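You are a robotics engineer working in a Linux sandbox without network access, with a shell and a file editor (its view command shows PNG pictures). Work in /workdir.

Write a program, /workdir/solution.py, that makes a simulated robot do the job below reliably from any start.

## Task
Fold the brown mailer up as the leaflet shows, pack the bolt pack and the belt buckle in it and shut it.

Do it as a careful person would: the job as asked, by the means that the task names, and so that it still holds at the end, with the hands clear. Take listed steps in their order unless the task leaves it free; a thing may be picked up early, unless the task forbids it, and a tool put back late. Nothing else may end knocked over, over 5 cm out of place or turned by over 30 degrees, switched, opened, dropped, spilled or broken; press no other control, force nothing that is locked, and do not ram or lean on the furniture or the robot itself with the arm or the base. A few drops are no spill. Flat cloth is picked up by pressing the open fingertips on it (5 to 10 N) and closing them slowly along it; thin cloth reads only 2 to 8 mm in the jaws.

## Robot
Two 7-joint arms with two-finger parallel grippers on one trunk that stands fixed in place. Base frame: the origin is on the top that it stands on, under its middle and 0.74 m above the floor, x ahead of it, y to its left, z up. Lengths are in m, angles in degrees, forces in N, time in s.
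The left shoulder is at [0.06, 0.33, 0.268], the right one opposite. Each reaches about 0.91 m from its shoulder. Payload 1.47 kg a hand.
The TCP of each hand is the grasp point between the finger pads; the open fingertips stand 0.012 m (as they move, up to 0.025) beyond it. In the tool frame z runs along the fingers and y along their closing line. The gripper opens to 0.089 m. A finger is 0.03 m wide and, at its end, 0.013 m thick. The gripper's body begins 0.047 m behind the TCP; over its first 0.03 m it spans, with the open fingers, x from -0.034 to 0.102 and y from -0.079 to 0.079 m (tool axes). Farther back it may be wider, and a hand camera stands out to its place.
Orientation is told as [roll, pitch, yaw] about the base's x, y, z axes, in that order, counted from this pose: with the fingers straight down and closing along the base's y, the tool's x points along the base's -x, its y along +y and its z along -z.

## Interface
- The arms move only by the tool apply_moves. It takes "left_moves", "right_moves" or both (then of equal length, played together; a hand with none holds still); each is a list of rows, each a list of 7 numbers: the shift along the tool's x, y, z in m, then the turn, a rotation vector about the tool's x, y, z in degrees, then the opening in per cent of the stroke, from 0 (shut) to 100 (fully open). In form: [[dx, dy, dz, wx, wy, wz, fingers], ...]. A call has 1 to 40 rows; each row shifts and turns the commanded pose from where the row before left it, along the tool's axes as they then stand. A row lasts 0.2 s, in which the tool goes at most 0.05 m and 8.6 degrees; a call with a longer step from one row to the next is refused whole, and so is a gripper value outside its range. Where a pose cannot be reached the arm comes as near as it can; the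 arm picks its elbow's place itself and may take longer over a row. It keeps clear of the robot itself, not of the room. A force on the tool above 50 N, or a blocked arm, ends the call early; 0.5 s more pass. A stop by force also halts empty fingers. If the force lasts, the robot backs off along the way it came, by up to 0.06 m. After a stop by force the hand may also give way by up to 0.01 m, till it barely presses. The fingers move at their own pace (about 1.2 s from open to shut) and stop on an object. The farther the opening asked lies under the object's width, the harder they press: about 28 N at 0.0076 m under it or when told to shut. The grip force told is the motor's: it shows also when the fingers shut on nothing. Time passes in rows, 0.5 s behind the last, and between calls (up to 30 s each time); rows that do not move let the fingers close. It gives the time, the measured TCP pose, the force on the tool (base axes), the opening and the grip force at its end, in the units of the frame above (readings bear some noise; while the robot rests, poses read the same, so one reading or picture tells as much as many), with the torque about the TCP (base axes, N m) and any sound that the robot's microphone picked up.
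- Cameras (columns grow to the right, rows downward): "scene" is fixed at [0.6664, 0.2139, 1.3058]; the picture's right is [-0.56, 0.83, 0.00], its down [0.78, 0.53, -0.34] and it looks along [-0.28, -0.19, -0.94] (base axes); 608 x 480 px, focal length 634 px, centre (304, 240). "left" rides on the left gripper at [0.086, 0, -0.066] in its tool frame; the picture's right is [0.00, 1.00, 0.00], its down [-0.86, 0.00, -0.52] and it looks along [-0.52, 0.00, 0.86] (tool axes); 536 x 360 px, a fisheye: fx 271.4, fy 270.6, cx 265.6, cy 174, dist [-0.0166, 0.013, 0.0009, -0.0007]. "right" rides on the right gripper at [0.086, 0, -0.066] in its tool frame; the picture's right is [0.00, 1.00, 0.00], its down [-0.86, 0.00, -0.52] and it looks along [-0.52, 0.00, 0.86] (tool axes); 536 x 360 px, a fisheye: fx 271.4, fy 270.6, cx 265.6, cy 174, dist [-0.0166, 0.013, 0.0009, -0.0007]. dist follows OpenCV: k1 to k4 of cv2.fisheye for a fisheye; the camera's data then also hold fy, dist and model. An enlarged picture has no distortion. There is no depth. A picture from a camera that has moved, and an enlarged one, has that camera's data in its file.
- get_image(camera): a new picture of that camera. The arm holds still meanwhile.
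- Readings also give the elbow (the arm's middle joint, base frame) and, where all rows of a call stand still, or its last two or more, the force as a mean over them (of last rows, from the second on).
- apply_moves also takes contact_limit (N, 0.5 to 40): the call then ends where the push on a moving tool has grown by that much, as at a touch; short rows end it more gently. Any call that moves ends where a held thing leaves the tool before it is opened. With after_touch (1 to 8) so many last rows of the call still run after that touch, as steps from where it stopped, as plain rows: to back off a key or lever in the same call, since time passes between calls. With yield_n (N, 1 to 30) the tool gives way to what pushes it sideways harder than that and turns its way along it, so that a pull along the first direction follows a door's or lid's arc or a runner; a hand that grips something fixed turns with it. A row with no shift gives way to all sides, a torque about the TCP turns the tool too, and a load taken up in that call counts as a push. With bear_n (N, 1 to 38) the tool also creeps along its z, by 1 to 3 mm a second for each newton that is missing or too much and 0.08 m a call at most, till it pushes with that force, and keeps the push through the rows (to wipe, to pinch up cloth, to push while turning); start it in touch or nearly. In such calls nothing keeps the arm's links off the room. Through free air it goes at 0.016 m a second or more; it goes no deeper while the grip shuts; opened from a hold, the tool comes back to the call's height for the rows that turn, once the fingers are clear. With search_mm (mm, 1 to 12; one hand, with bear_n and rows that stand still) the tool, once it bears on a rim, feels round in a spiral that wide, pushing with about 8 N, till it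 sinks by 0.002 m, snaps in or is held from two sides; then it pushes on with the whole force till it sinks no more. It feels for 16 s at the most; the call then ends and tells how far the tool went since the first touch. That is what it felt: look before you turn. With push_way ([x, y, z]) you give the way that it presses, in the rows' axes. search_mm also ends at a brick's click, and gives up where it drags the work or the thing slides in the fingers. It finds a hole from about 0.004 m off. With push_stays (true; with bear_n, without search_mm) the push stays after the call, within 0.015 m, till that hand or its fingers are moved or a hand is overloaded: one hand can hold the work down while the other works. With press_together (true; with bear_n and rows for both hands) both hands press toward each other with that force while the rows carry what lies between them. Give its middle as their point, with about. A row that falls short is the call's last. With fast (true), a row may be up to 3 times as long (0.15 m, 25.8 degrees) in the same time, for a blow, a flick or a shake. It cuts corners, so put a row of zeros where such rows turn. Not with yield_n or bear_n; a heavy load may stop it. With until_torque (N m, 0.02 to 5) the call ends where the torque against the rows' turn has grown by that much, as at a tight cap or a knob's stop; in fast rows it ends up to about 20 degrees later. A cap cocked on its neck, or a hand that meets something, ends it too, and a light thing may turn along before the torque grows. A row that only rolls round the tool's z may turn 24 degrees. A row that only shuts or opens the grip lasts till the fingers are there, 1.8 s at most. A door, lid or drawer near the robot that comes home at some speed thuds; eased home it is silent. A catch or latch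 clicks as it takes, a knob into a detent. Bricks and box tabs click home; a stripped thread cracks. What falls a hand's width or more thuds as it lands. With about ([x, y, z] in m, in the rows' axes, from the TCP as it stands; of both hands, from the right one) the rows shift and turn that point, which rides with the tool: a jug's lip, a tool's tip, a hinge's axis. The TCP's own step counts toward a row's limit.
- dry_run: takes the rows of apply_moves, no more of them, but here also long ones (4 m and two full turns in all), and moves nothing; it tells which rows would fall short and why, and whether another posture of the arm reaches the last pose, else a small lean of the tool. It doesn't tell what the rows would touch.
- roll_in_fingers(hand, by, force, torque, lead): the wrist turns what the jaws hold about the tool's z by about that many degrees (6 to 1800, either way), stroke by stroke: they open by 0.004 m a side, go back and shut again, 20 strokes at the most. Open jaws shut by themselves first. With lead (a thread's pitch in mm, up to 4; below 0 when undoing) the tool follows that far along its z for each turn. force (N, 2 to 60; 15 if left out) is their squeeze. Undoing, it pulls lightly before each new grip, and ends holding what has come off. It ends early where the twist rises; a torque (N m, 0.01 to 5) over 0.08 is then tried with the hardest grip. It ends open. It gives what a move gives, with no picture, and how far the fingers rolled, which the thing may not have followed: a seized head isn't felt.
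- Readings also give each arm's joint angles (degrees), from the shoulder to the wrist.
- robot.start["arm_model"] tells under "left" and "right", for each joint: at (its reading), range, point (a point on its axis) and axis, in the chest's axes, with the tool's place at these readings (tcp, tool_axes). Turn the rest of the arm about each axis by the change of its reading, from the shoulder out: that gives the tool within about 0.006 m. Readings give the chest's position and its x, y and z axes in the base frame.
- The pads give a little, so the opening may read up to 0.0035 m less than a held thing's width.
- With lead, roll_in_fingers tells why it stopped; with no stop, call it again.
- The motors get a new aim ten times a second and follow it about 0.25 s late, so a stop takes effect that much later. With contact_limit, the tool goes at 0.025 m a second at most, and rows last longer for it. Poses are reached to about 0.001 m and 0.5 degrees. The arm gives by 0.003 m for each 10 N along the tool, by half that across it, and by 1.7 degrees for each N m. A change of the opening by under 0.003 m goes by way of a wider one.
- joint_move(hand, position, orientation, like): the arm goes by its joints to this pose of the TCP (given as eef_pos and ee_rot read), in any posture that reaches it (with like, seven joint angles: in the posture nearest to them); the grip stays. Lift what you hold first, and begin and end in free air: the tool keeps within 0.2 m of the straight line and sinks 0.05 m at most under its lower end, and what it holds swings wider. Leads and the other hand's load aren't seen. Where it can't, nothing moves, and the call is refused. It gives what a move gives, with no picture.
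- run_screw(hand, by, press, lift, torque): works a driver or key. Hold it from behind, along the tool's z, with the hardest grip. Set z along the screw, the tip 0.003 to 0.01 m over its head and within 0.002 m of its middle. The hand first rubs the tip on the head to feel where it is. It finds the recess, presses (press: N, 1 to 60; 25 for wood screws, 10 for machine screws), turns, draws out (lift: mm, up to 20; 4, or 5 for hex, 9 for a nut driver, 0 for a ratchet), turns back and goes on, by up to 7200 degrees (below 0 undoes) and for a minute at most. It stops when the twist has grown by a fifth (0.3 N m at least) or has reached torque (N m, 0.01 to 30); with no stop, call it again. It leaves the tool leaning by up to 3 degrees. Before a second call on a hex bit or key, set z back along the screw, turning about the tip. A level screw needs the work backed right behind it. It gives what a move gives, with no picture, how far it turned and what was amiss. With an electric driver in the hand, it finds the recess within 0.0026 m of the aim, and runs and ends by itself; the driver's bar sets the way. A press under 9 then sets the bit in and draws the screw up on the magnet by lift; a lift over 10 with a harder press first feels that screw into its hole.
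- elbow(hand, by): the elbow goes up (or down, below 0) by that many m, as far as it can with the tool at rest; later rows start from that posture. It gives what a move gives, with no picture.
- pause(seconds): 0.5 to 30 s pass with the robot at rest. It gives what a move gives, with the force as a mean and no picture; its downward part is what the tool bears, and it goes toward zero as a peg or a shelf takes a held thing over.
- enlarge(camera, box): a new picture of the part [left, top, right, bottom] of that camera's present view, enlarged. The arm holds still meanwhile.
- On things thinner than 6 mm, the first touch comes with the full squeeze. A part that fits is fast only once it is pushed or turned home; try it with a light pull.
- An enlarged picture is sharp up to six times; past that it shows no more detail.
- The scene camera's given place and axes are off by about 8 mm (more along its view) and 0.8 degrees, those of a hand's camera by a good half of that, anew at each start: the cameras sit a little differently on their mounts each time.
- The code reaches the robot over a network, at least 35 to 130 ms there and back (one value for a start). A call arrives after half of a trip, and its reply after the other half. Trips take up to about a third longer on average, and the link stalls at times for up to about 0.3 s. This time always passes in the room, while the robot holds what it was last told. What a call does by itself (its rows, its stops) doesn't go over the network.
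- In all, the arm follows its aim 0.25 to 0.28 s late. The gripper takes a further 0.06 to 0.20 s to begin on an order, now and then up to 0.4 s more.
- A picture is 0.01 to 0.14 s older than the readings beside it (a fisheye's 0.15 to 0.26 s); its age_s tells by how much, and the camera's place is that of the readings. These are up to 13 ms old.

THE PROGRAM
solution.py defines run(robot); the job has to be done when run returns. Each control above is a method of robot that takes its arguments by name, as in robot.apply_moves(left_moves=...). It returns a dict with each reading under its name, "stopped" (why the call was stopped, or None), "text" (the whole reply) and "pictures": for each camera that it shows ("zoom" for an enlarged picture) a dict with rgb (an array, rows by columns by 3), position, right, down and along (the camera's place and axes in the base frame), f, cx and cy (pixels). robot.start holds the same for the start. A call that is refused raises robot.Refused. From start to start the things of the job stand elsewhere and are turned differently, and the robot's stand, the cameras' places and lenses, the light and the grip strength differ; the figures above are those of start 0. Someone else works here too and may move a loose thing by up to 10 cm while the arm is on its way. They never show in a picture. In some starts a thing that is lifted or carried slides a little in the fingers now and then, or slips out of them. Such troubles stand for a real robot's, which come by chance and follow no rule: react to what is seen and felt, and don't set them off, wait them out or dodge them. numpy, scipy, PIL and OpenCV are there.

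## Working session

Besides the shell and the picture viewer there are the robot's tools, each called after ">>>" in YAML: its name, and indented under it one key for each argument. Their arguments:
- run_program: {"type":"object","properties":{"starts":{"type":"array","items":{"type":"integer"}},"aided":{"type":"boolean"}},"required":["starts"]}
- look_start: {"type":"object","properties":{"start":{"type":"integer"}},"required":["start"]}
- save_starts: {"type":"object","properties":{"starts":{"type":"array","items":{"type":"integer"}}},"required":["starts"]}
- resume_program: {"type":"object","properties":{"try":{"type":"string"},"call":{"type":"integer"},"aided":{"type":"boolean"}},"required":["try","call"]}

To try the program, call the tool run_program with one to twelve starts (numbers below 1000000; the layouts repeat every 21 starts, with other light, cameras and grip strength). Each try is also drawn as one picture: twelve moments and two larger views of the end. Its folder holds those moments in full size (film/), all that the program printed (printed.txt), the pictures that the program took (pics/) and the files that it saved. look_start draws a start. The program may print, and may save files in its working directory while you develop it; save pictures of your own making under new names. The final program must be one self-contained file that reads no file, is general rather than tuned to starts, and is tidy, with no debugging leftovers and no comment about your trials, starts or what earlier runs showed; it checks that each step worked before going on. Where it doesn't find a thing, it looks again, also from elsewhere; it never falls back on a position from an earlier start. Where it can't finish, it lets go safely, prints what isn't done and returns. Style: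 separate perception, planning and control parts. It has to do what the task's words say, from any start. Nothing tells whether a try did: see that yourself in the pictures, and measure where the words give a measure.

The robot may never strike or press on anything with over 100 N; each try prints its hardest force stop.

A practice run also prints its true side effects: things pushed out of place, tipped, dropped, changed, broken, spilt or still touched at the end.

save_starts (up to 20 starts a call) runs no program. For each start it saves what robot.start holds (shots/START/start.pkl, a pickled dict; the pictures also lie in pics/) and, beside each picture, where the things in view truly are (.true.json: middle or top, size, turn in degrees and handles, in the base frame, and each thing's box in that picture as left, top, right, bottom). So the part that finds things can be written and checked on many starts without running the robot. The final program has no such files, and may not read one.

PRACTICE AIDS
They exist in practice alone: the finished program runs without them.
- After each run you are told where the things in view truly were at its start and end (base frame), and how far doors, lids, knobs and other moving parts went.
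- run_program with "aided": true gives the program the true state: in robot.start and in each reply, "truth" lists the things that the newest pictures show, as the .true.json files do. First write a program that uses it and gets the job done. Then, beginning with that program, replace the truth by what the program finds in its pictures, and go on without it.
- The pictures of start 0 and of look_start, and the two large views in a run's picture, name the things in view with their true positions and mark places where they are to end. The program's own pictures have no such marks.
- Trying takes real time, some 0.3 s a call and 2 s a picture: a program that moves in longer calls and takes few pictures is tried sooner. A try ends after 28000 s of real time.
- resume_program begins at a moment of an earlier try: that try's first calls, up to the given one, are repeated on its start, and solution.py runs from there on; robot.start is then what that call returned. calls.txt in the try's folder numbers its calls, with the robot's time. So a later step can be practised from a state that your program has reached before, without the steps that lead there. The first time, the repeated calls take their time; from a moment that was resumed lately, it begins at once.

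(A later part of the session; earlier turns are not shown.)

```bash
cd /workdir; cat src/a_base.py src/b_arm.py src/e_control.py
```

```text
"""Folds a roll-end mailer, packs a bolt pack and a belt buckle in it and shuts it."""
import re
from functools import partial
from itertools import islice
from operator import itemgetter

import cv2
import numpy as np
from scipy import ndimage
from scipy.spatial.distance import cdist
from scipy.spatial.transform import Rotation

OTHER = {'left': 'right', 'right': 'left'}
UP = np.array([0., 0., 1.])


class Trouble(Exception):
    """A step cannot be done, or did not work."""


class NoWay(Trouble):
    """Trouble that is known before anything has moved."""


# ====================================================================== geometry

def sin(deg):
    return np.sin(np.radians(deg))


def cos(deg):
    return np.cos(np.radians(deg))


def unit(v):
    v = np.asarray(v, float)
    return v / np.linalg.norm(v)


def turn(axis, deg):
    return Rotation.from_rotvec(unit(axis) * np.radians(deg)).as_matrix()


def wrap(deg):
    return (deg + 180) % 360 - 180


def bearing(azimuth, elevation):
    return np.array([cos(azimuth) * cos(elevation), sin(azimuth) * cos(elevation), sin(elevation)])


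class Frame:
    """A frame on the table top. With side = -1 its first axis is mirrored."""

    def __init__(self, x, y, yaw, side=1):
        self.x, self.y, self.yaw, self.side = x, y, yaw, side
        self.origin = np.array([x, y, 0.])
        self.axes = turn(UP, yaw) * [side, 1, 1]

    def mirrored(self, side):
        return Frame(self.x, self.y, self.yaw, side)

    def to_base(self, points):
        return np.asarray(points, float) @ self.axes.T + self.origin

    def from_base(self, points):
        return (np.asarray(points, float) - self.origin) @ self.axes

    def hand(self, tip, back, camera, width=0.):
        """The hand whose fingertips flank `tip`, with its wrist towards `back` and its camera towards `camera`."""
        z = -unit(self.axes @ back)
        y = unit(np.cross(z, self.axes @ camera))
        return Hand(self.to_base(tip) - z * finger_reach(width), np.stack([np.cross(y, z), y, z], 1), width)


STROKE = 0.089
FINGERS_DOWN = np.diag([-1., 1., -1.])


def finger_reach(width):
    """How far the fingertips stand beyond the TCP; the fingers swing on parallel links."""
    swing = (width / 2 - 0.009) / 0.055
    return 0.012 + 0.055 * (np.sqrt(1 - swing ** 2) - 0.7644)


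class Hand:
    """A pose of the TCP with an opening of the fingers."""

    def __init__(self, p, R, width):
        self.p, self.R, self.width = np.asarray(p, float), R, width

    def shifted(self, by):
        return Hand(self.p + by, self.R, self.width)

    def backed(self, by):
        return self.shifted(-by * self.R[:, 2])

    def opened(self, width):
        return Hand(self.p, self.R, width)

    def flipped(self):
        return Hand(self.p, self.R * [-1, -1, 1], self.width)


def roll_pitch_yaw(R):
    """The hand's axes as the robot is told them."""
    R = R @ FINGERS_DOWN
    yaw = np.degrees(np.arctan2(R[1, 0], R[0, 0]))
    R = turn(UP, -yaw) @ R
    return np.degrees([np.arctan2(-R[1, 2], R[1, 1]), np.arctan2(-R[2, 0], R[0, 0])]).tolist() + [float(yaw)]


def whole(stroke):
    return sum(stroke.values(), [])


def between(path, step, swing):
    """The path cut into pieces no longer than `step` and `swing`, without its first pose."""
    out = []
    for a, b in zip(path, path[1:]):
        spin = Rotation.from_matrix(a.R.T @ b.R).as_rotvec()
        n = max(1, int(np.ceil(max(np.linalg.norm(b.p - a.p) / step, np.degrees(np.linalg.norm(spin)) / swing) - 1e-6)))
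        out += [Hand(a.p + (b.p - a.p) * i / n, a.R @ Rotation.from_rotvec(spin * i / n).as_matrix(), b.width)
                for i in range(1, n + 1)]
    return out


# ====================================================================== the mailer
# Its frame: u along the front wall, v from the front wall to the lid, z up, from the middle of its floor.

U, V = np.array([1., 0., 0.]), np.array([0., 1., 0.])
CARD, HALF_DEPTH, WALL, LID, WING_HINGE = .003, .0565, .063, .1096, .0827
EAR = [(.09, .0595), (.138, .0595), (.142, .0635), (.142, .1012), (.1175, .115), (.09, .117)]
WING = [(.0827, .1225), (.0905, .124), (.103, .1305), (.117, .1425), (.1355, .168), (.1355, .2025), (.0827, .222)]
TUCK = [(.077, .229), (.077, .2645), (.0755, .272), (.071, .2786), (.0647, .283), (.057, .2845)]


def mirrored(outline, u=1, v=1):
    return [(u * a, v * b) for a, b in outline]


def both_halves(half, u=1, v=1):
    return half + mirrored(half, u, v)[::-1]


# Each panel: the panel that it hangs on, a point and the direction of that crease, and its outline in the flat blank.
PANELS = {'floor': (None, (0, 0), (1, 0), both_halves([(.0933, -.0565), (.0933, .0565)], u=-1)),
          'front': ('floor', (0, -.0565), (-1, 0), both_halves([(.09, -.0565), (.09, -.1192)], u=-1)),
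          'back': ('floor', (0, .0565), (1, 0), both_halves([(.09, .0565), (.09, .1194)], u=-1)),
          'lid': ('back', (0, .1194), (1, 0), both_halves([(.0827, .1194), (.0827, .229)], u=-1)),
          'tuck': ('lid', (0, .229), (1, 0), both_halves(TUCK, u=-1))}
for s in (1, -1):
    PANELS.update({
        ('front ear', s): ('front', (s * .09, 0), (0, -s), mirrored(EAR, s, -1)),
        ('back ear', s): ('back', (s * .09, 0), (0, -s), mirrored(EAR, s)),
        ('outer', s): ('floor', (s * .0933, 0), (0, -s), both_halves([(s * .0933, .0577), (s * .1562, .0577)], v=-1)),
        ('top', s): (('outer', s), (s * .1562, 0), (0, -s), both_halves([(s * .1562, .053), (s * .163, .053)], v=-1)),
        ('inner', s): (('top', s), (s * .163, 0), (0, -s), both_halves([(s * .163, .053), (s * .2245, .0505)], v=-1)),
        ('wing', s): ('lid', (s * WING_HINGE, 0), (0, -s), mirrored(WING, s))})


# ====================================================================== planning: the arms

# The right arm stretched upwards, from its shoulder; the left arm is its mirror image.
JOINT_POINTS = np.array([[0, 0, 0], [0, 0, 0], [0, 0, .293], [.0525, 0, .293], [-.025, 0, .6355],
                         [-.025, 0, .6355], [-.101, 0, .7325]])
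TCP_POINT, TCP_AXES = np.array([-.101, 0, .8825]), np.diag([-1., -1., 1.])
JOINT_LOW = np.array([-175, -116, -175, -3, -175, -95, -175.])
JOINT_HIGH = np.array([175, 118, 175, 181, 175, 178, 175.])
LEVERAGE = np.array([1, 1, 1, 1, .5, .7, .3])
SHOULDER = {'left': np.array([.06, .33, .268]), 'right': np.array([.06, -.33, .268])}
# Spheres that cover the links (link, x, y, z, radius) and the hand (x, y, z, radius in tool axes).
LINK_SPHERES = np.array([
    [0, 0, 0, -.22, .052], [0, 0, 0, -.15, .048], [1, 0, 0, -.07, .047], [1, 0, 0, 0, .047], [1, 0, .03, 0, .047],
    [2, 0, .08, 0, .047], [2, 0, .085, .06, .042], [2, 0, .075, .11, .047], [2, 0, .03, .14, .045],
    [2, 0, 0, .085, .057], [2, 0, 0, .12, .058], [2, 0, 0, .16, .053],
    [3, 0, 0, .21, .044], [3, .025, .005, .255, .043], [3, .0525, .02, .293, .045],
    [3, .0525, -.02, .293, .045], [4, .0525, -.085, .293, .048], [4, .015, -.09, .33, .048],
    [4, -.02, -.08, .37, .048], [4, -.025, -.02, .4, .042], [4, -.025, 0, .44, .04], [4, -.025, 0, .48, .04],
    [5, -.025, -.01, .5, .04], [5, -.025, -.045, .54, .032], [5, -.025, -.058, .59, .03],
    [5, -.025, -.045, .6355, .04], [6, -.025, .015, .6355, .042], [6, -.06, .01, .6355, .042],
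    [6, -.101, 0, .625, .042], [6, -.101, 0, .68, .04], [6, -.101, 0, .73, .04]])
HAND_SPHERES = np.array([
    [0, 0, -.115, .04], [0, .022, -.075, .032], [0, -.022, -.075, .032], [0, .07, -.053, .014],
    [0, -.07, -.053, .014], [0, .055, -.07, .014], [0, -.055, -.07, .014], [.088, 0, -.07, .018],
    [.06, 0, -.095, .012], [-.058, 0, -.1, .025], [0, 0, -.03, .025], [0, 0, .005, .018],
    [0, .038, .014, .022], [0, -.038, .014, .022]])
RADIUS = np.r_[LINK_SPHERES[:, 4], HAND_SPHERES[:, 3]]
LINK = np.r_[LINK_SPHERES[:, 0], np.full(len(HAND_SPHERES), 7)].astype(int)
FINGER = np.arange(len(LINK)) >= len(LINK) - 4
# By how much the hand may come closer to each part than the arm may.
AT_WORK, AT_PACKING, AT_TABLE, IN_AIR = (dict(table=a, tray=b, lid=c) for a, b, c in ((1, 1, 1), (1, 1, .015), (1, 0, 0), (0, 0, 0)))


def handedness(arm):
    return -1 if arm == 'left' else 1


def chain(arm, joints):
    """Rotation and shift of each link for a batch of postures."""
    q = np.radians(np.atleast_2d(joints))
    R, t = np.empty((8, len(q), 3, 3)), np.empty((8, len(q), 3))
    R[0], t[0] = np.eye(3), SHOULDER[arm]
    for i in range(7):
        step, c, s = np.zeros((len(q), 3, 3)), np.cos(q[:, i]), np.sin(q[:, i])
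        a, b, s = (0, 1, s * handedness(arm)) if i % 2 == 0 else (2, 0, s)
        step[:, a, a], step[:, b, b], step[:, b, a], step[:, a, b], step[:, 3 - a - b, 3 - a - b] = c, c, s, -s, 1
        R[i + 1] = R[i] @ step
        t[i + 1] = t[i] + (R[i] - R[i + 1]) @ JOINT_POINTS[i]
    return R, t


def tool_pose(arm, joints):
    R, t = chain(arm, joints)
    return R[7] @ TCP_POINT + t[7], R[7] @ TCP_AXES


def solve(arm, hand, joints, rounds):
    """Least-motion inverse kinematics from a batch of postures; also tells which of them arrive."""
    q = np.array(np.atleast_2d(joints), float)
    for k in range(rounds + 1):
        R, t = chain(arm, q)
        tcp = R[7] @ TCP_POINT + t[7]
        miss = np.c_[hand.p - tcp, .3 * Rotation.from_matrix(hand.R @ (R[7] @ TCP_AXES).transpose(0, 2, 1)).as_rotvec()]
        worst = np.abs(miss).max(1)
        if k == rounds or worst.max() < 2e-4:
            return q, worst < 6e-4
        axes = np.stack([R[i][:, :, 1] if i % 2 else R[i][:, :, 2] * handedness(arm) for i in range(7)], 1)
        levers = tcp[:, None] - np.stack([R[i] @ JOINT_POINTS[i] + t[i] for i in range(7)], 1)
        J = np.concatenate([np.cross(axes, levers), .3 * axes], 2)
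        dq = (J @ np.linalg.solve(J.transpose(0, 2, 1) @ J + 1e-5 * np.eye(6), miss[..., None]))[..., 0]
        dq *= np.minimum(1, .4 / (np.abs(dq).max(1, keepdims=True) + 1e-9))
        q = np.clip(q + np.degrees(dq), JOINT_LOW, JOINT_HIGH)


def spheres(arm, joints):
    R, t = chain(arm, joints)
    centres = np.vstack([LINK_SPHERES[:, 1:4] * [1, handedness(arm), 1], TCP_POINT + HAND_SPHERES[:, :3] @ TCP_AXES.T])
    return np.einsum('knij,kj->nki', R[LINK], centres) + t[LINK].transpose(1, 0, 2)


def outwards(arm, joints):
    """How far all of the arm is out on its own side of the trunk."""
    return (-handedness(arm) * spheres(arm, joints)[0, :, 1] - RADIUS).min()


def box_gap(centres, low, high):
    outside = np.maximum(np.asarray(low) - centres, centres - np.asarray(high))
    return np.linalg.norm(np.maximum(outside, 0), axis=-1) + np.minimum(outside.max(-1), 0)


def sphere_gap(a, radius_a, b, radius_b):
    square = (a * a).sum(-1)[:, :, None] + (b * b).sum(-1)[:, None] - 2 * a @ b.transpose(0, 2, 1)
    return (np.sqrt(np.maximum(square, 0)) - radius_a[:, None] - radius_b).min((1, 2))


class Room:
    """What the arms have to keep clear of, told from the table's front left corner."""

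    def __init__(self, front=.37, end=.45):
        self.front, self.end = front, end
        self.fixed = [((front - .235, end + .02, -1), (front - .2, end + .06, 2)),        # shelf posts
                      ((-1, end + .02, -1), (front - .585, end + .06, 2)),
                      ((-1, end + .02, .24), (front - .2, 2, .295)),                      # shelf boards and their load
                      ((-1, end + .04, -1), (front - .255, 2, .365)),
                      ((-1, end + .02, .695), (front - .2, 2, .76)),
                      ((-1, -2, -1), (front - .68, 2, 2)),                                # wall
                      ((-1, -.25, -1), (front - .47, .25, .33)),                          # leaflets
                      ((-1, -1.2, -1), (front - .42, end - .95, .33)),
                      ((-.02, -.02, -1), (.02, .02, 1.2)), ((-.07, -.035, -1), (.075, .035, .115))]   # trunk
        self.table = ((-1, -2, -.1), (front, end, .035))
        self.work = []         # the parts of the mailer: name, axes, origin and the corners of a box in these axes

    def depth_in_work(self, point):
        return max((-box_gap((point - origin) @ axes, *box) for _, axes, origin, box in self.work), default=0)

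    def gaps(self, arm, joints, other, at=IN_AIR):
        """The clearance to each obstacle in each posture. Without a posture for the other arm, only its fixed column counts."""
        c = spheres(arm, joints)
        moving, body = LINK >= 2, (LINK == 7) & ~FINGER
        steadiness = np.where(LINK == 2, 2, 1)        # close to the shoulder, half the clearance is as good
        gaps = [((box_gap(c, *box) - RADIUS) * steadiness)[:, moving].min(1) for box in self.fixed]
        gaps.append((box_gap(c[:, body], (-1, -2, -.04), (self.front, self.end, -.008)) - RADIUS[body]).min(1))
        for name, axes, origin, box in [('table', np.eye(3), 0, self.table)] + self.work:
            gaps.append((box_gap((c - origin) @ axes, *box) - RADIUS + at[name] * (LINK == 7))[:, LINK >= 3].min(1))
        gaps += [(box_gap(c, (.044, y, -1), (.076, y, .132)) - .051 - RADIUS)[:, LINK == 7].min(1) for y in (.33, -.33)]    # the arms' feet
        for a, b in ((LINK >= 5, LINK <= 2), (LINK == 7, (LINK == 3) | (LINK == 4))):
            gaps.append(sphere_gap(c[:, a], RADIUS[a], c[:, b], RADIUS[b]))
        there, joints = (LINK <= 1, np.zeros(7)) if other is None else (LINK >= 0, other)
        gaps.append(sphere_gap(c[:, moving], RADIUS[moving], spheres(OTHER[arm], joints)[:, there], RADIUS[there]))
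        return np.array(gaps)


def follow(arm, joints, path):
    """The postures along a path of the hand, for a batch of first postures."""
    track, arrived = [], True
    for hand in [path[0]] + between(path, .04, 14):
        joints, good = solve(arm, hand, joints, 5)
        track.append(joints)
        arrived = arrived & good
    return np.array(track), arrived


def comfort(room, arm, track, other, at):
    """A length that grows with clearance and with the distance from joint limits and singular postures."""
    gap = room.gaps(arm, track.reshape(-1, 7), other, at).reshape(-1, *track.shape[:2]).min((0, 1))
    slack = np.minimum(track - JOINT_LOW, JOINT_HIGH - track) + [0, 0, 0, 12, 0, 0, 0]
    shoulder = np.hypot(track[..., 1], np.abs(track[..., 2]) - 90) - 12
    slack = np.min([slack.min(2), shoulder, track[..., 3] - 15, np.abs(track[..., 5])], (0, 1))
    return np.minimum(np.minimum(gap, .0016 * slack), .04)


def best_postures(room, arm, paths, now, other, at, tries=140):
    """(comfort, index of the path, first posture) for ways to work along one of the paths, the best first."""
    seeds = np.random.default_rng(0).uniform([-90, -50, -90, 60, -170, -70, -150], [110, 80, 150, 160, 170, 130, 150], (tries, 7))
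    seeds[:tries // 2, 4] *= .35
    seeds[:tries // 2, 5] = 65
    seeds[0] = now
    found = []
    for index, path in enumerate(paths):
        first, good = solve(arm, path[0], seeds, 30)
        if good.any():
            track, good = follow(arm, first[good], path)
            track = track[:, good]
            if good.any():
                found += [(c, index, q) for c, q in zip(comfort(room, arm, track, other, at), track[0])]
    return sorted(found, key=lambda f: 2.5e-5 * np.linalg.norm(f[2] - now) - f[0])


def route(room, arm, start, goal, other):
    """Postures through which straight joint moves lead clear from start to goal, or None. Grows a tree from each end."""
    ends = np.array([start, goal])
    end_gaps = room.gaps(arm, ends, other)[:, None]

    def free(a, b):
        lines = np.linspace(np.atleast_2d(a), np.atleast_2d(b), int(np.abs(b - a).max() / 3) + 3)
        postures = lines.reshape(-1, 7)
        tcp = tool_pose(arm, postures)[0].reshape(len(lines), -1, 3)
        direct = np.linalg.norm(tcp - np.linspace(tcp[0], tcp[-1], len(tcp)), axis=2) < .17
        high = tcp[..., 2] > np.minimum(tcp[0, :, 2], tcp[-1, :, 2]) - .04
        wanted = np.minimum(.027, (end_gaps - .002 + .0004 * cdist(postures, ends, 'chebyshev')).min(2))
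        return (direct & high & (room.gaps(arm, postures, other) > wanted).all(0).reshape(len(lines), -1)).all(0)

    rng = np.random.default_rng(0)
    branches = [[[start]], [[goal]]]
    way = [start, goal] if free(start, goal)[0] else None
    for k in range(600):
        if way:
            break
        grown, far = branches[k % 2], branches[1 - k % 2]
        tips, far_tips = (np.array([branch[-1] for branch in tree]) for tree in (grown, far))
        aims = np.r_[rng.choice(tips, 20), rng.choice(far_tips, 10)] + rng.normal(size=(30, 7)) * rng.uniform(5, 100, (30, 1))
        aims = np.clip(aims, JOINT_LOW + 8, JOINT_HIGH - 8)
        nearest = cdist(aims * LEVERAGE, tips * LEVERAGE).argmin(1)
        steps = aims - tips[nearest]
        new = tips[nearest] + steps * np.minimum(1, rng.uniform(8, 24, (30, 1)) / np.abs(steps).max(1, keepdims=True))
        good = free(tips[nearest], new)
        grown += [grown[i] + [tip] for i, tip in zip(nearest[good], new[good])]
        if good.any():
            apart = cdist(new[good] * LEVERAGE, far_tips * LEVERAGE)
            i, j = np.unravel_index(apart.argmin(), apart.shape)
            link = np.linspace(new[good][i], far_tips[j], int(apart.min() / 30) + 2)
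            if free(link[:-1], link[1:]).all():
                way = (grown[i - len(apart)] + list(link[1:-1]) + far[j][::-1])[::-1 if k % 2 else 1]
    if way is None:
        return None
    short, i = [], 0
    while i < len(way) - 1:
        i = next(j for j in range(len(way) - 1, i, -1) if j == i + 1 or free(way[i], way[j])[0])
        short.append(way[i])
    return short


def robot_spheres(reading):
    """Spheres that cover both arms and their fingers, as the readings tell them."""
    centres, radii = [], []
    for arm in OTHER:
        joints, half = reading[arm + '_joint angles'], reading[arm + '_gripper_width'] / 2 + .008
        (p,), (R,) = tool_pose(arm, joints)
        centres += [spheres(arm, joints)[0], p + np.array([(0, y, z) for y in (-half, half) for z in (.008, -.02)]) @ R.T]
        radii += [RADIUS + .004, np.full(4, .021)]
    return np.concatenate(centres), np.concatenate(radii)


# ====================================================================== control

class Arms:
    """Moves the arms and keeps the newest readings."""

    def __init__(self, robot, room):
        self.robot, self.room, self.reply = robot, room, robot.start
        self.aim = {}
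        for arm in OTHER:
            self.aim[arm] = self.measured(arm)
        self.clicks = 0

    def note(self, reply):
        self.reply = reply
        self.clicks += sum(line.count('click') for line in reply['text'].splitlines() if 'heard' in line)

    def measured(self, arm):
        R = Rotation.from_euler('xyz', self.reply[arm + '_ee_rot'], degrees=True).as_matrix() @ FINGERS_DOWN
        width = self.aim[arm].width if arm in self.aim else self.opening(arm)
        return Hand(self.reply[arm + '_eef_pos'], R, width)

    def joints(self, arm):
        return np.array(self.reply[arm + '_joint angles'], float)

    def opening(self, arm):
        return float(np.clip(self.reply[arm + '_gripper_width'], 0, STROKE))

    def force(self, arm):
        return np.array(self.reply[arm + '_ft_force'], float)

    def rows(self, arm, path):
        rows = []
        for last, hand in zip([self.aim[arm]] + path, path):
            spin = np.degrees(Rotation.from_matrix(last.R.T @ hand.R).as_rotvec())
            rows.append([float(x) for x in (*last.R.T @ (hand.p - last.p), *spin, min(100, 100 * hand.width / STROKE))])
        return {arm + '_moves': rows}

    def gets_through(self, arm, stroke):
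        """Asks the robot itself, and moves nothing."""
        return 'short' not in self.robot.dry_run(**self.rows(arm, whole(stroke)))['text']

    def move(self, arm, path, step=.012, swing=5, carrying=False, **options):
        """Takes the hand along the path. Tells whether a touch, where one was asked for, ended the move.

        Card may slide out of the fingers, unless the hand is carrying."""
        hands = between([self.aim[arm]] + list(path), step, swing)
        while hands:
            batch, hands = hands[:40], hands[40:]
            self.note(self.robot.apply_moves(**self.rows(arm, batch), **options))
            self.aim[arm] = batch[-1]
            stopped = self.reply['stopped'] or ''
            short = np.linalg.norm(self.measured(arm).p - self.aim[arm].p) > .018
            if stopped or short:
                self.aim[arm] = self.measured(arm)
            if 'changed by as much' in stopped:
                return True
            if 'left the tool' in stopped and not carrying:
                row = re.search(r'row (\d+)', stopped)
                hands = between([self.aim[arm]] + batch[int(row[1]) - 1 if row else -1:] + hands, step, swing)
            elif stopped or short:
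                raise Trouble(f'the {arm} arm did not get through: {stopped or "it fell short"}')
        return False

    def reach(self, arm, path, limit=5.):
        """Takes the hand along a path that should be free, and stops if it meets something."""
        if self.move(arm, path, step=.005, contact_limit=limit):
            raise Trouble(f'the {arm} hand has met something in its way')

    def grip(self, arm, width):
        if abs(width - self.aim[arm].width) > .001:
            self.move(arm, [self.aim[arm].opened(width)])

    def prepare(self, arm, *strokes, either_way=False, at=AT_WORK, margin=.004, aside=-np.inf, clear_of=None):
        """Brings the hand to the start of one of the strokes, in a posture that suits all of it, and gives that stroke.

        With either_way, the hand may also be turned by half a turn about the fingers. The whole arm starts at least
        `aside` out on its own side, and clear of the other arm as it stands or, with clear_of, as it is going to."""
        if self.in_work(arm):
            self.withdraw(arm)
        if either_way:
            strokes += tuple({name: [hand.flipped() for hand in path] for name, path in s.items()} for s in strokes)
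        paths, other = [whole(stroke) for stroke in strokes], self.joints(OTHER[arm])
        found = best_postures(self.room, arm, paths, self.joints(arm), other if clear_of is None else clear_of, at)
        ways = [(index, first) for score, index, first in found if score > margin and outwards(arm, first) > aside]
        for index, first in ways[:6]:
            way = route(self.room, arm, self.joints(arm), first, other)
            if way:
                try:
                    for posture in way[:-1]:
                        self.swing(arm, posture)
                    self.swing(arm, first, paths[index][0])
                except self.robot.Refused:
                    continue
                self.grip(arm, paths[index][0].width)
                return strokes[index]
        raise NoWay(f'the {arm} arm finds no way to its work')

    def prepare_past(self, arm, strokes, at, margin):
        """Like prepare, but the other arm first goes to where it leaves the most room."""
        paths, other = [whole(stroke) for stroke in strokes], OTHER[arm]
        for score, index, first in best_postures(self.room, arm, paths, self.joints(arm), None, at)[:1]:
            places = [[hand] for place in parking(other, 0.) for hand in (place, place.flipped())]
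            parked = [q for _, _, q in best_postures(self.room, other, places, self.joints(other), first, IN_AIR) if outwards(other, q) > .13]
            if score > margin and parked and comfort(self.room, arm, follow(arm, first, paths[index])[0], parked[0], at)[0] > margin:
                self.park(other, first)
                return self.prepare(arm, *strokes, at=at, margin=margin)
        raise NoWay(f'the {arm} arm does not reach its work')

    def park(self, arm, clear_of=None):
        """Takes the arm out of the other's way."""
        places = parking(arm, self.aim[arm].width)
        if clear_of is not None or min(np.linalg.norm(place.p - self.aim[arm].p) for place in places) > .02:
            self.prepare(arm, *(dict(park=[place]) for place in places), either_way=True, at=IN_AIR, aside=.13, clear_of=clear_of)

    def swing(self, arm, posture, hand=None):
        """Goes to the posture by the joints, with the hand just at `hand` if that is given. A stopped arm goes back."""
        def go(posture, hand=None):
            (p,), (R,) = tool_pose(arm, posture) if hand is None else ([hand.p], [hand.R])
            self.note(self.robot.joint_move(hand=arm, position=p.tolist(), orientation=roll_pitch_yaw(R), like=posture.tolist()))
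            self.aim[arm] = self.measured(arm) if self.reply['stopped'] else Hand(p, R, self.aim[arm].width)
            return self.reply['stopped']
        before = self.joints(arm)
        stopped = go(posture, hand)
        if stopped:
            go(before)
            raise Trouble(f'the {arm} arm was stopped on its way: {stopped}')

    def wait(self, seconds):
        self.note(self.robot.pause(seconds=seconds))

    def feel(self, arm, what, low, high):
        """Checks by the opening that the shut fingers hold what they should."""
        if self.opening(arm) > high:
            self.wait(1)
        if not low < self.opening(arm) < high:
            raise Trouble(f'the {arm} hand has not got {what}')

    def in_work(self, arm):
        return self.room.depth_in_work(self.aim[arm].p) > .008

    def withdraw(self, arm):
        """Opens the fingers and draws the hand out of the work, backwards or else upwards."""
        self.grip(arm, min(STROKE, max(self.opening(arm) + .012, .035)))
        back = -self.aim[arm].R[:, 2]
        for way in (back, UP, unit(UP + U), unit(back + UP)):
            try:
                self.move(arm, [self.aim[arm].shifted(.08 * way)], step=.008)
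            except (Trouble, self.robot.Refused) as trouble:
                print(trouble)
            if not self.in_work(arm):
                return
        raise Trouble(f'the {arm} hand does not come free')


class Eyes:
    """Takes the hands' cameras to where they see things."""

    def __init__(self, arms):
        self.arms, self.mounts = arms, {arm: np.zeros(6) for arm in OTHER}

    def picture(self, arm):
        self.arms.wait(.5)
        data = self.arms.robot.get_image(camera=arm)['pictures'][arm]
        return Picture(data, self.mounts[arm], robot_spheres(self.arms.reply))

    def pictures(self, arm, target, bearings, distance, rolls=(0, 180, 90, -90)):
        """Pictures of the target, from each of the bearings that the arm can reach."""
        for azimuth, elevation in bearings:
            views = [view_stroke(np.array(target), azimuth, elevation, distance, roll, self.arms.aim[arm].width) for roll in rolls]
            try:
                self.arms.prepare(arm, *views, at=IN_AIR, margin=.015)
                yield self.picture(arm)
            except NoWay:
                continue

    def calibrate(self, arm, mailer):
        """Finds the flat blank, and from several views of it how the camera truly sits on the hand. Gives the pictures."""
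        views = ((-.11, (0, -30)), (0, (-100, -140, -70)), (.11, (0, -30)), (0, (100, 50)))
        for elevations in ((73, 60), (56, 66)):
            pictures = []
            for y, azimuths in views:
                bearings = [(handedness(arm) * a, e) for e in elevations for a in azimuths]
                pictures += islice(self.pictures(arm, (.22, handedness(arm) * y, 0), bearings, .38, rolls=(0,)), 1)
            self.mounts[arm][:] = 0
            if len(pictures) > 1:
                search(mailer, pictures, np.arange(.06, .38, .016), np.arange(-.26, .27, .016), range(0, 360, 9))
                if fit(mailer, pictures, mount=self.mounts[arm]) > .6:
                    return pictures
        raise Trouble('the flat blank is not found')

    def find_mailer(self, mailer, azimuth, folds):
        target = mailer.frame.to_base((0, .03, .02))
        bearings = [(azimuth + a, e) for a, e in ((0, 62), (30, 66), (-30, 66), (0, 48), (70, 70), (-70, 70))]
        if not any(locate_mailer(mailer, picture, folds) for picture in self.pictures('right', target, bearings, .36)):
            raise Trouble('the mailer is not found')

    def find_item(self, item, box, middles):
        """Looks for the item round each of these places, with the arm of that side."""
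        for middle in middles:
            arm = 'left' if middle[1] > box.y + .05 else 'right'
            away = np.degrees(np.arctan2(middle[1] - SHOULDER[arm][1], middle[0] - SHOULDER[arm][0]))
            bearings = [(away + a, e) for a, e in ((0, 73), (60, 73), (-60, 73), (0, 55), (90, 55), (-90, 55))]
            self.arms.park(OTHER[arm])
            for picture in islice(self.pictures(arm, (*middle[:2], 0), bearings, .32), 2):
                if locate_item(item, picture, middle, .16, box):
                    return
        raise Trouble(f'the {item.name} is not found')
```

```bash
cd /workdir; cat dev/hook.py dev/e0.py dev/res.py dev/pk.py dev/mk.sh; cat dev/viz.py dev/mont.py; ls runs/054_start27
```

```text
import pickle, sys
NP = [0]; JOB = []
def true_pose(r):
    """Pose of the mailer from all pivots that ride with the floor."""
    m = truth(r, 'brown mailer')
    return np.array([*m['centre'][:2], m['yaw']]) if m else None
def _picture(self, arm):
    self.arms.wait(.5)
    reply = self.arms.robot.get_image(camera=arm); data = reply['pictures'][arm]; NP[0] += 1
    job = JOB[0]; self.last = reply
    pickle.dump(dict(arm=arm, data=data, reading={k: v for k, v in self.arms.reply.items() if k not in ('pictures', 'truth')}, truth=reply.get('truth', []),
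                     mount=self.mounts[arm].copy(), mailer=job.mailer.values.copy(), items=[(i.values.copy(), i.level) for i in job.items],
                     who=[sys._getframe(k).f_code.co_name for k in range(1, 6)]), open('p%02d.pkl' % NP[0], 'wb'))
    return Picture(data, self.mounts[arm], robot_spheres(self.arms.reply))
Eyes.picture = _picture
_init = Job.__init__
def _job(self, robot): _init(self, robot); JOB.append(self)
Job.__init__ = _job
def _wrap(cls, name, after):
    f = getattr(cls, name)
    def g(self, *a, **k):
        try: out = f(self, *a, **k)
        except BaseException as e:
            after(self, a, k, e); raise
        after(self, a, k, out); return out
    setattr(cls, name, g)
def _caller(n=3):
    f = sys._getframe(n); names = []
    while f and len(names) < 2:
        if f.f_code.co_name not in ('g', 'right', 'grip', '<genexpr>'): names.append(f.f_code.co_name)
        f = f.f_back
    return '<'.join(names)
NC = [0]; LAST = ['']
def _note(self, a, k, out):
    r = self.reply; NC[0] += 1
    if r['stopped']: trace('   STOP', r['stopped'][:160])
    for l in r['text'].splitlines():
        if 'heard' in l: trace('   ', l[:100])
_wrap(Arms, 'note', _note)
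def _changes(r):
    now = dict(w.split('=') for w in state(r).split() if '=' in w); old = LAST[0] or {}
    if not now: return ''
    LAST[0] = {**old, **now}; m = truth(r, 'brown mailer')
    things = ''
    for n in ('bolt pack', 'belt buckle'):
        t = truth(r, n)
        if t and LAST[0].get(n) != t['centre']: LAST[0][n] = t['centre']; things += f"{n[5:]}{t['centre']}y{t['yaw']:.0f}t{t['tilt']} "
    return things + (f"M{m['centre'][0]:.3f},{m['centre'][1]:.3f},{m['yaw']:.0f}" + (f" tilt{m['tilt']}" if m['tilt'] else '') if m else '') + ' ' + ' '.join(f'{k}={v}' for k, v in now.items() if abs(float(v) - float(old.get(k, 0))) > 1)
def _move(self, a, k, out):
    arm = a[0]; r = self.reply
    trace('  t%.0f %s %s %s F%s w%.4f %s %s' % (r['t'], arm[0], _caller(), sys._getframe(2).f_locals.get('name', '') if sys._getframe(2).f_code.co_name == 'right' else '', np.round(self.force(arm)).astype(int), self.opening(arm), _changes(r), out if out else ''))
_wrap(Arms, 'move', _move)
def _prepare(self, a, k, out):
    trace('  t%.0f %s prepare %s' % (self.reply['t'], a[0][0], _caller()), out if isinstance(out, BaseException) else np.round(self.joints(a[0])).astype(int))
_wrap(Arms, 'prepare', _prepare)
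KEY = lambda k: SHORT({'front': 'front wall', 'back': 'back wall', 'tuck': 'tuck flap'}.get(k, k)) if isinstance(k, str) else ('r' if k[1] > 0 else 'l') + SHORT({'outer': 'outer wall', 'top': 'wall top', 'inner': 'inner wall', 'wing': 'lid wing'}.get(k[0], k[0]))
def _found(self, a, k, out):
    M = a[0] if isinstance(a[0], Mailer) else a[1]; r = self.last; T = true_pose(r); tr = {SHORT(t['name']): t['now'] for t in r.get('truth', []) if 'now' in t and 'mailer' in t['name']}
    trace(' SEEN p%02d' % NP[0], M.values[:3].round(4), 'err', None if T is None else np.r_[(M.values[:2] - T[:2]) * 1000, wrap(M.values[2] - T[2])].round(1),
          ' '.join('%s=%.0f/%s' % (KEY(k), M[k], '%.0f' % tr[KEY(k)] if KEY(k) in tr else '?') for k in PANELS if k != 'floor' and (M[k] or abs(tr.get(KEY(k), 0)) > 2)), out if isinstance(out, BaseException) else '')
_wrap(Eyes, 'find_mailer', _found); _wrap(Eyes, 'calibrate', _found)
def _item(self, a, k, out):
    it = a[0]; t = truth(self.last, it.name)
    trace(' SEEN p%02d' % NP[0], it.name, it.values.round(4), it.level, 'err', t and np.r_[(it.values[:2] - t['centre'][:2]) * 1000, wrap(it.values[2] - t['yaw'])].round(1), out or '')
_wrap(Eyes, 'find_item', _item)
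_fit = fit
def fit(body, pictures, folds=(), mount=None):
    q = _fit(body, pictures, folds, mount); trace('   fit p%02d %s %.2f' % (NP[0], body.name, q), '' if mount is None else (mount * 1000).round(1)); return q
_steps = Job.steps; STOP = [99]; FIRST = [0]
def steps(self):
    def logged(i, name, step):
        def f(*a):
            trace('STEP %d %s t%.0f' % (i, name, self.arms.reply['t']), 'room %.3f %.3f' % (self.room.front, self.room.end) if i == 1 else '')
            pickle.dump(dict(t=self.arms.reply['t'], fixed=[self.mailer.keys.index(k) for k in self.mailer.fixed], mailer=self.mailer.values, items=[(it.values, it.level) for it in self.items], room=(self.room.front, self.room.end), mounts=self.eyes.mounts,
                             shift=self.shift, bulge=self.bulge, side=self.side, aim={h: (a.p, a.R, a.width) for h, a in self.arms.aim.items()},
                             hold=self.hold and (self.hold.args[0].__dict__, self.hold.keywords)), open('s%02d_%d.pkl' % (i, self.arms.reply['t']), 'wb'))
            try: step(*a)
            except BaseException as e: trace('TROUBLE', repr(e)); raise
        return f
    return [(name, folds, logged(i, name, step), *a) for i, (name, folds, step, *a) in enumerate(_steps(self))][FIRST[0]:STOP[0]]
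Job.steps = steps
def _restore(self, robot):
    _job(self, robot)
    t = robot.start.get('t', 0)
    if t < 1: return
    s = min(STATES, key=lambda s: abs(s['t'] - t) + 50 * np.linalg.norm(np.subtract(s['aim']['right'][0], robot.start['right_eef_pos'])))
    trace('RESUMED at', t, 'state', s['t'], s['step'])
    self.mailer.values[:] = s['mailer']; self.mailer.fixed = {self.mailer.keys[i] for i in s['fixed']} if 'fixed' in s else {k for k in PANELS if self.mailer[k] == 90 and k != 'front'}
    for it, (v, l) in zip(self.items, s['items']): it.values[:] = v; it.level = l
    self.arms.room = Room(*s['room'])
    for h in OTHER:
        self.eyes.mounts[h][:] = s['mounts'][h]; p, R, w = s['aim'][h]; self.arms.aim[h] = Hand(p, np.array(R), w)
    self.shift, self.bulge, self.side = s['shift'], s['bulge'], s['side']
    if s['hold']:
        f, kw = s['hold']; self.hold = partial(holder, Frame(f['x'], f['y'], f['yaw'], f['side']), **kw)
    self.mind(); FIRST[0] = s['step']; self.eyes.last = robot.start
Job.__init__ = _restore
def _through(self, arm, stroke):
    text = self.robot.dry_run(**self.rows(arm, whole(stroke)))['text']
    if 'short' in text: trace('   DRY', len(whole(stroke)), text[:260])
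    return 'short' not in text
Arms.gets_through = _through
def _short(self, a, k, out):
    for l in self.reply['text'].splitlines():
        if 'out of reach' in l: trace('   SHORT', l[:200])
_wrap(Arms, 'note', _short)

"""res.py TRY:step[:k] ...  -> dev/states.py with the job states at these steps; prints the calls to resume from."""
import sys, glob, pickle, re, json, os
import numpy as np
def plain(x):
    if isinstance(x, np.ndarray): return x.tolist()
    if isinstance(x, dict): return {k: plain(v) for k, v in x.items()}
    if isinstance(x, (list, tuple)): return [plain(v) for v in x]
    if isinstance(x, np.generic): return x.item()
    return x
path = '/workdir/dev/states.json'
S = json.load(open(path)) if os.path.exists(path) else {}
for a in sys.argv[1:]:
    t, step, *k = a.split(':')
    files = sorted(glob.glob(f'/workdir/runs/{t}/s{int(step):02d}_*.pkl'), key=lambda f: int(f.split('_')[-1][:-4]))
    s = plain(pickle.load(open(files[int(k[0]) if k else 0], 'rb'))); s['step'] = int(step)
    calls = [l.split() for l in open(f'/workdir/runs/{t}/calls.txt') if l[0].isdigit()]
    n = [int(c[0]) for c in calls if float(c[1]) <= s['t'] + .06][-1]
    print(t, 'step', step, 't', s['t'], 'call', n)
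    S.pop(a, None); S[a] = s
S = dict(list(S.items())[-14:])
json.dump(S, open(path, 'w'))
open('/workdir/dev/states.py', 'w').write('STATES = ' + repr(list(S.values())) + '\n')
exec(open('/workdir/dev/off.py').read()); exec(open('/workdir/dev/viz.py').read())
def load(run):
    return [pickle.load(open(f,'rb')) for f in sorted(glob.glob(f'/workdir/runs/{run}/p[0-9]*.pkl'))]
def pic(d,mount=None): return Picture(d['data'],d['mount'] if mount is None else mount,robot_spheres(d['reading']))
def fine_pose(things):
    """Mailer pose from the pivots and centres that ride with the floor (flat panels only)."""
    K={'front wall':((0,-.0565),(0,-.0879)),'back wall':((0,.0565),(0,.0879))}
    for s,n in((1,'right'),(-1,'left')): K.update({n+' outer wall':((s*.0933,0),(s*.1248,0)),n+' wall top':(None,(s*.1596,0)),n+' inner wall':(None,(s*.1945,0))})
    A=[];B=[]
    for t in things:
        n=t['name'].replace('brown mailer ','')
        if t['name']=='brown mailer': A.append((0,0)); B.append(t['centre'][:2])
        if n in K:
            if K[n][0]: A.append(K[n][0]); B.append(t['pivot'][:2])
            if abs(t['now'])<2 and t['centre'][2]<.004: A.append(K[n][1]); B.append(t['centre'][:2])
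    if len(A)<3: return np.full(3,np.nan)
    A=np.array(A)@[1,1j]; B=np.array(B)@[1,1j]; z=((B-B.mean())*(A-A.mean()).conj()).sum(); z/=abs(z); c=B.mean()-z*A.mean()
    return np.array([c.real,c.imag,np.degrees(np.angle(z))])
def err(v,T): e=v[:3]-T; return np.array([*(e[:2]*1000),wrap(e[2])]).round(2)
#!/bin/bash
cd /workdir; cat src/[a-f]_*.py dev/dbg.py dev/states.py dev/hook.py dev/$1.py > solution.py
from PIL import Image,ImageDraw
def overlay(p,rgb,bodies,k=1.5,crop=None,label=''):
    im=cv2.resize((rgb*(.55+.45*p.maps['clear'][...,None])).astype(np.uint8),None,fx=k,fy=k,interpolation=cv2.INTER_CUBIC)
    for b in bodies:
        idx,n,e,f=match_edges(b,p,3); q=p.project(b.rim()[idx,0]); ok=f&(np.abs(((e-q)*n).sum(1))<1.5)
        for a,o in zip(q,ok): cv2.circle(im,tuple(np.round(((a+.5)*k-.5)*16).astype(int)),14,(0,255,0) if o else (255,0,0),-1,cv2.LINE_AA,4)
    I=Image.fromarray(im)
    if crop: I=I.crop([int(c*k) for c in crop])
    ImageDraw.Draw(I).text((4,4),label,fill=(255,255,0)); return I
def sheet(L,cols):
    w,h=L[0].size; out=Image.new('RGB',(w*cols,h*-(-len(L)//cols)))
    for i,I in enumerate(L): out.paste(I,(i%cols*w,i//cols*h))
    out.save('/workdir/pics/a.png')
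import sys,glob
from PIL import Image,ImageDraw
def mont(fs,out,cols=3,scale=1.0):
    ims=[Image.open(f).convert('RGB') for f in fs]
    w=int(max(i.size[0] for i in ims)*scale); h=int(max(i.size[1] for i in ims)*scale)
    W=Image.new('RGB',(w*min(cols,len(ims)),h*((len(ims)+cols-1)//cols)))
    for k,(im,f) in enumerate(zip(ims,fs)):
        im=im.resize((int(im.size[0]*scale),int(im.size[1]*scale)),Image.LANCZOS)
        ImageDraw.Draw(im).text((3,3),f.split('/')[-1][:-4],fill=(255,255,0))
        W.paste(im,(w*(k%cols),h*(k//cols)))
    W.save(out)
if __name__=='__main__':
    cols=int(sys.argv[1]); sc=float(sys.argv[2]); mont(sys.argv[3:],'/workdir/pics/a.png',cols,sc)
calls.txt
film
film.png
log.txt
p01.pkl
p02.pkl
p03.pkl
p04.pkl
p05.pkl
p06.pkl
p07.pkl
p08.pkl
p09.pkl
p10.pkl
p11.pkl
p12.pkl
p13.pkl
p14.pkl
p15.pkl
p16.pkl
p17.pkl
p18.pkl
p19.pkl
p20.pkl
p21.pkl
p22.pkl
p23.pkl
p24.pkl
p25.pkl
p26.pkl
p27.pkl
p28.pkl
p29.pkl
pics
printed.txt
s00_0.pkl
s01_19.pkl
s02_66.pkl
s03_175.pkl
s03_274.pkl
s03_292.pkl
solution.py
```

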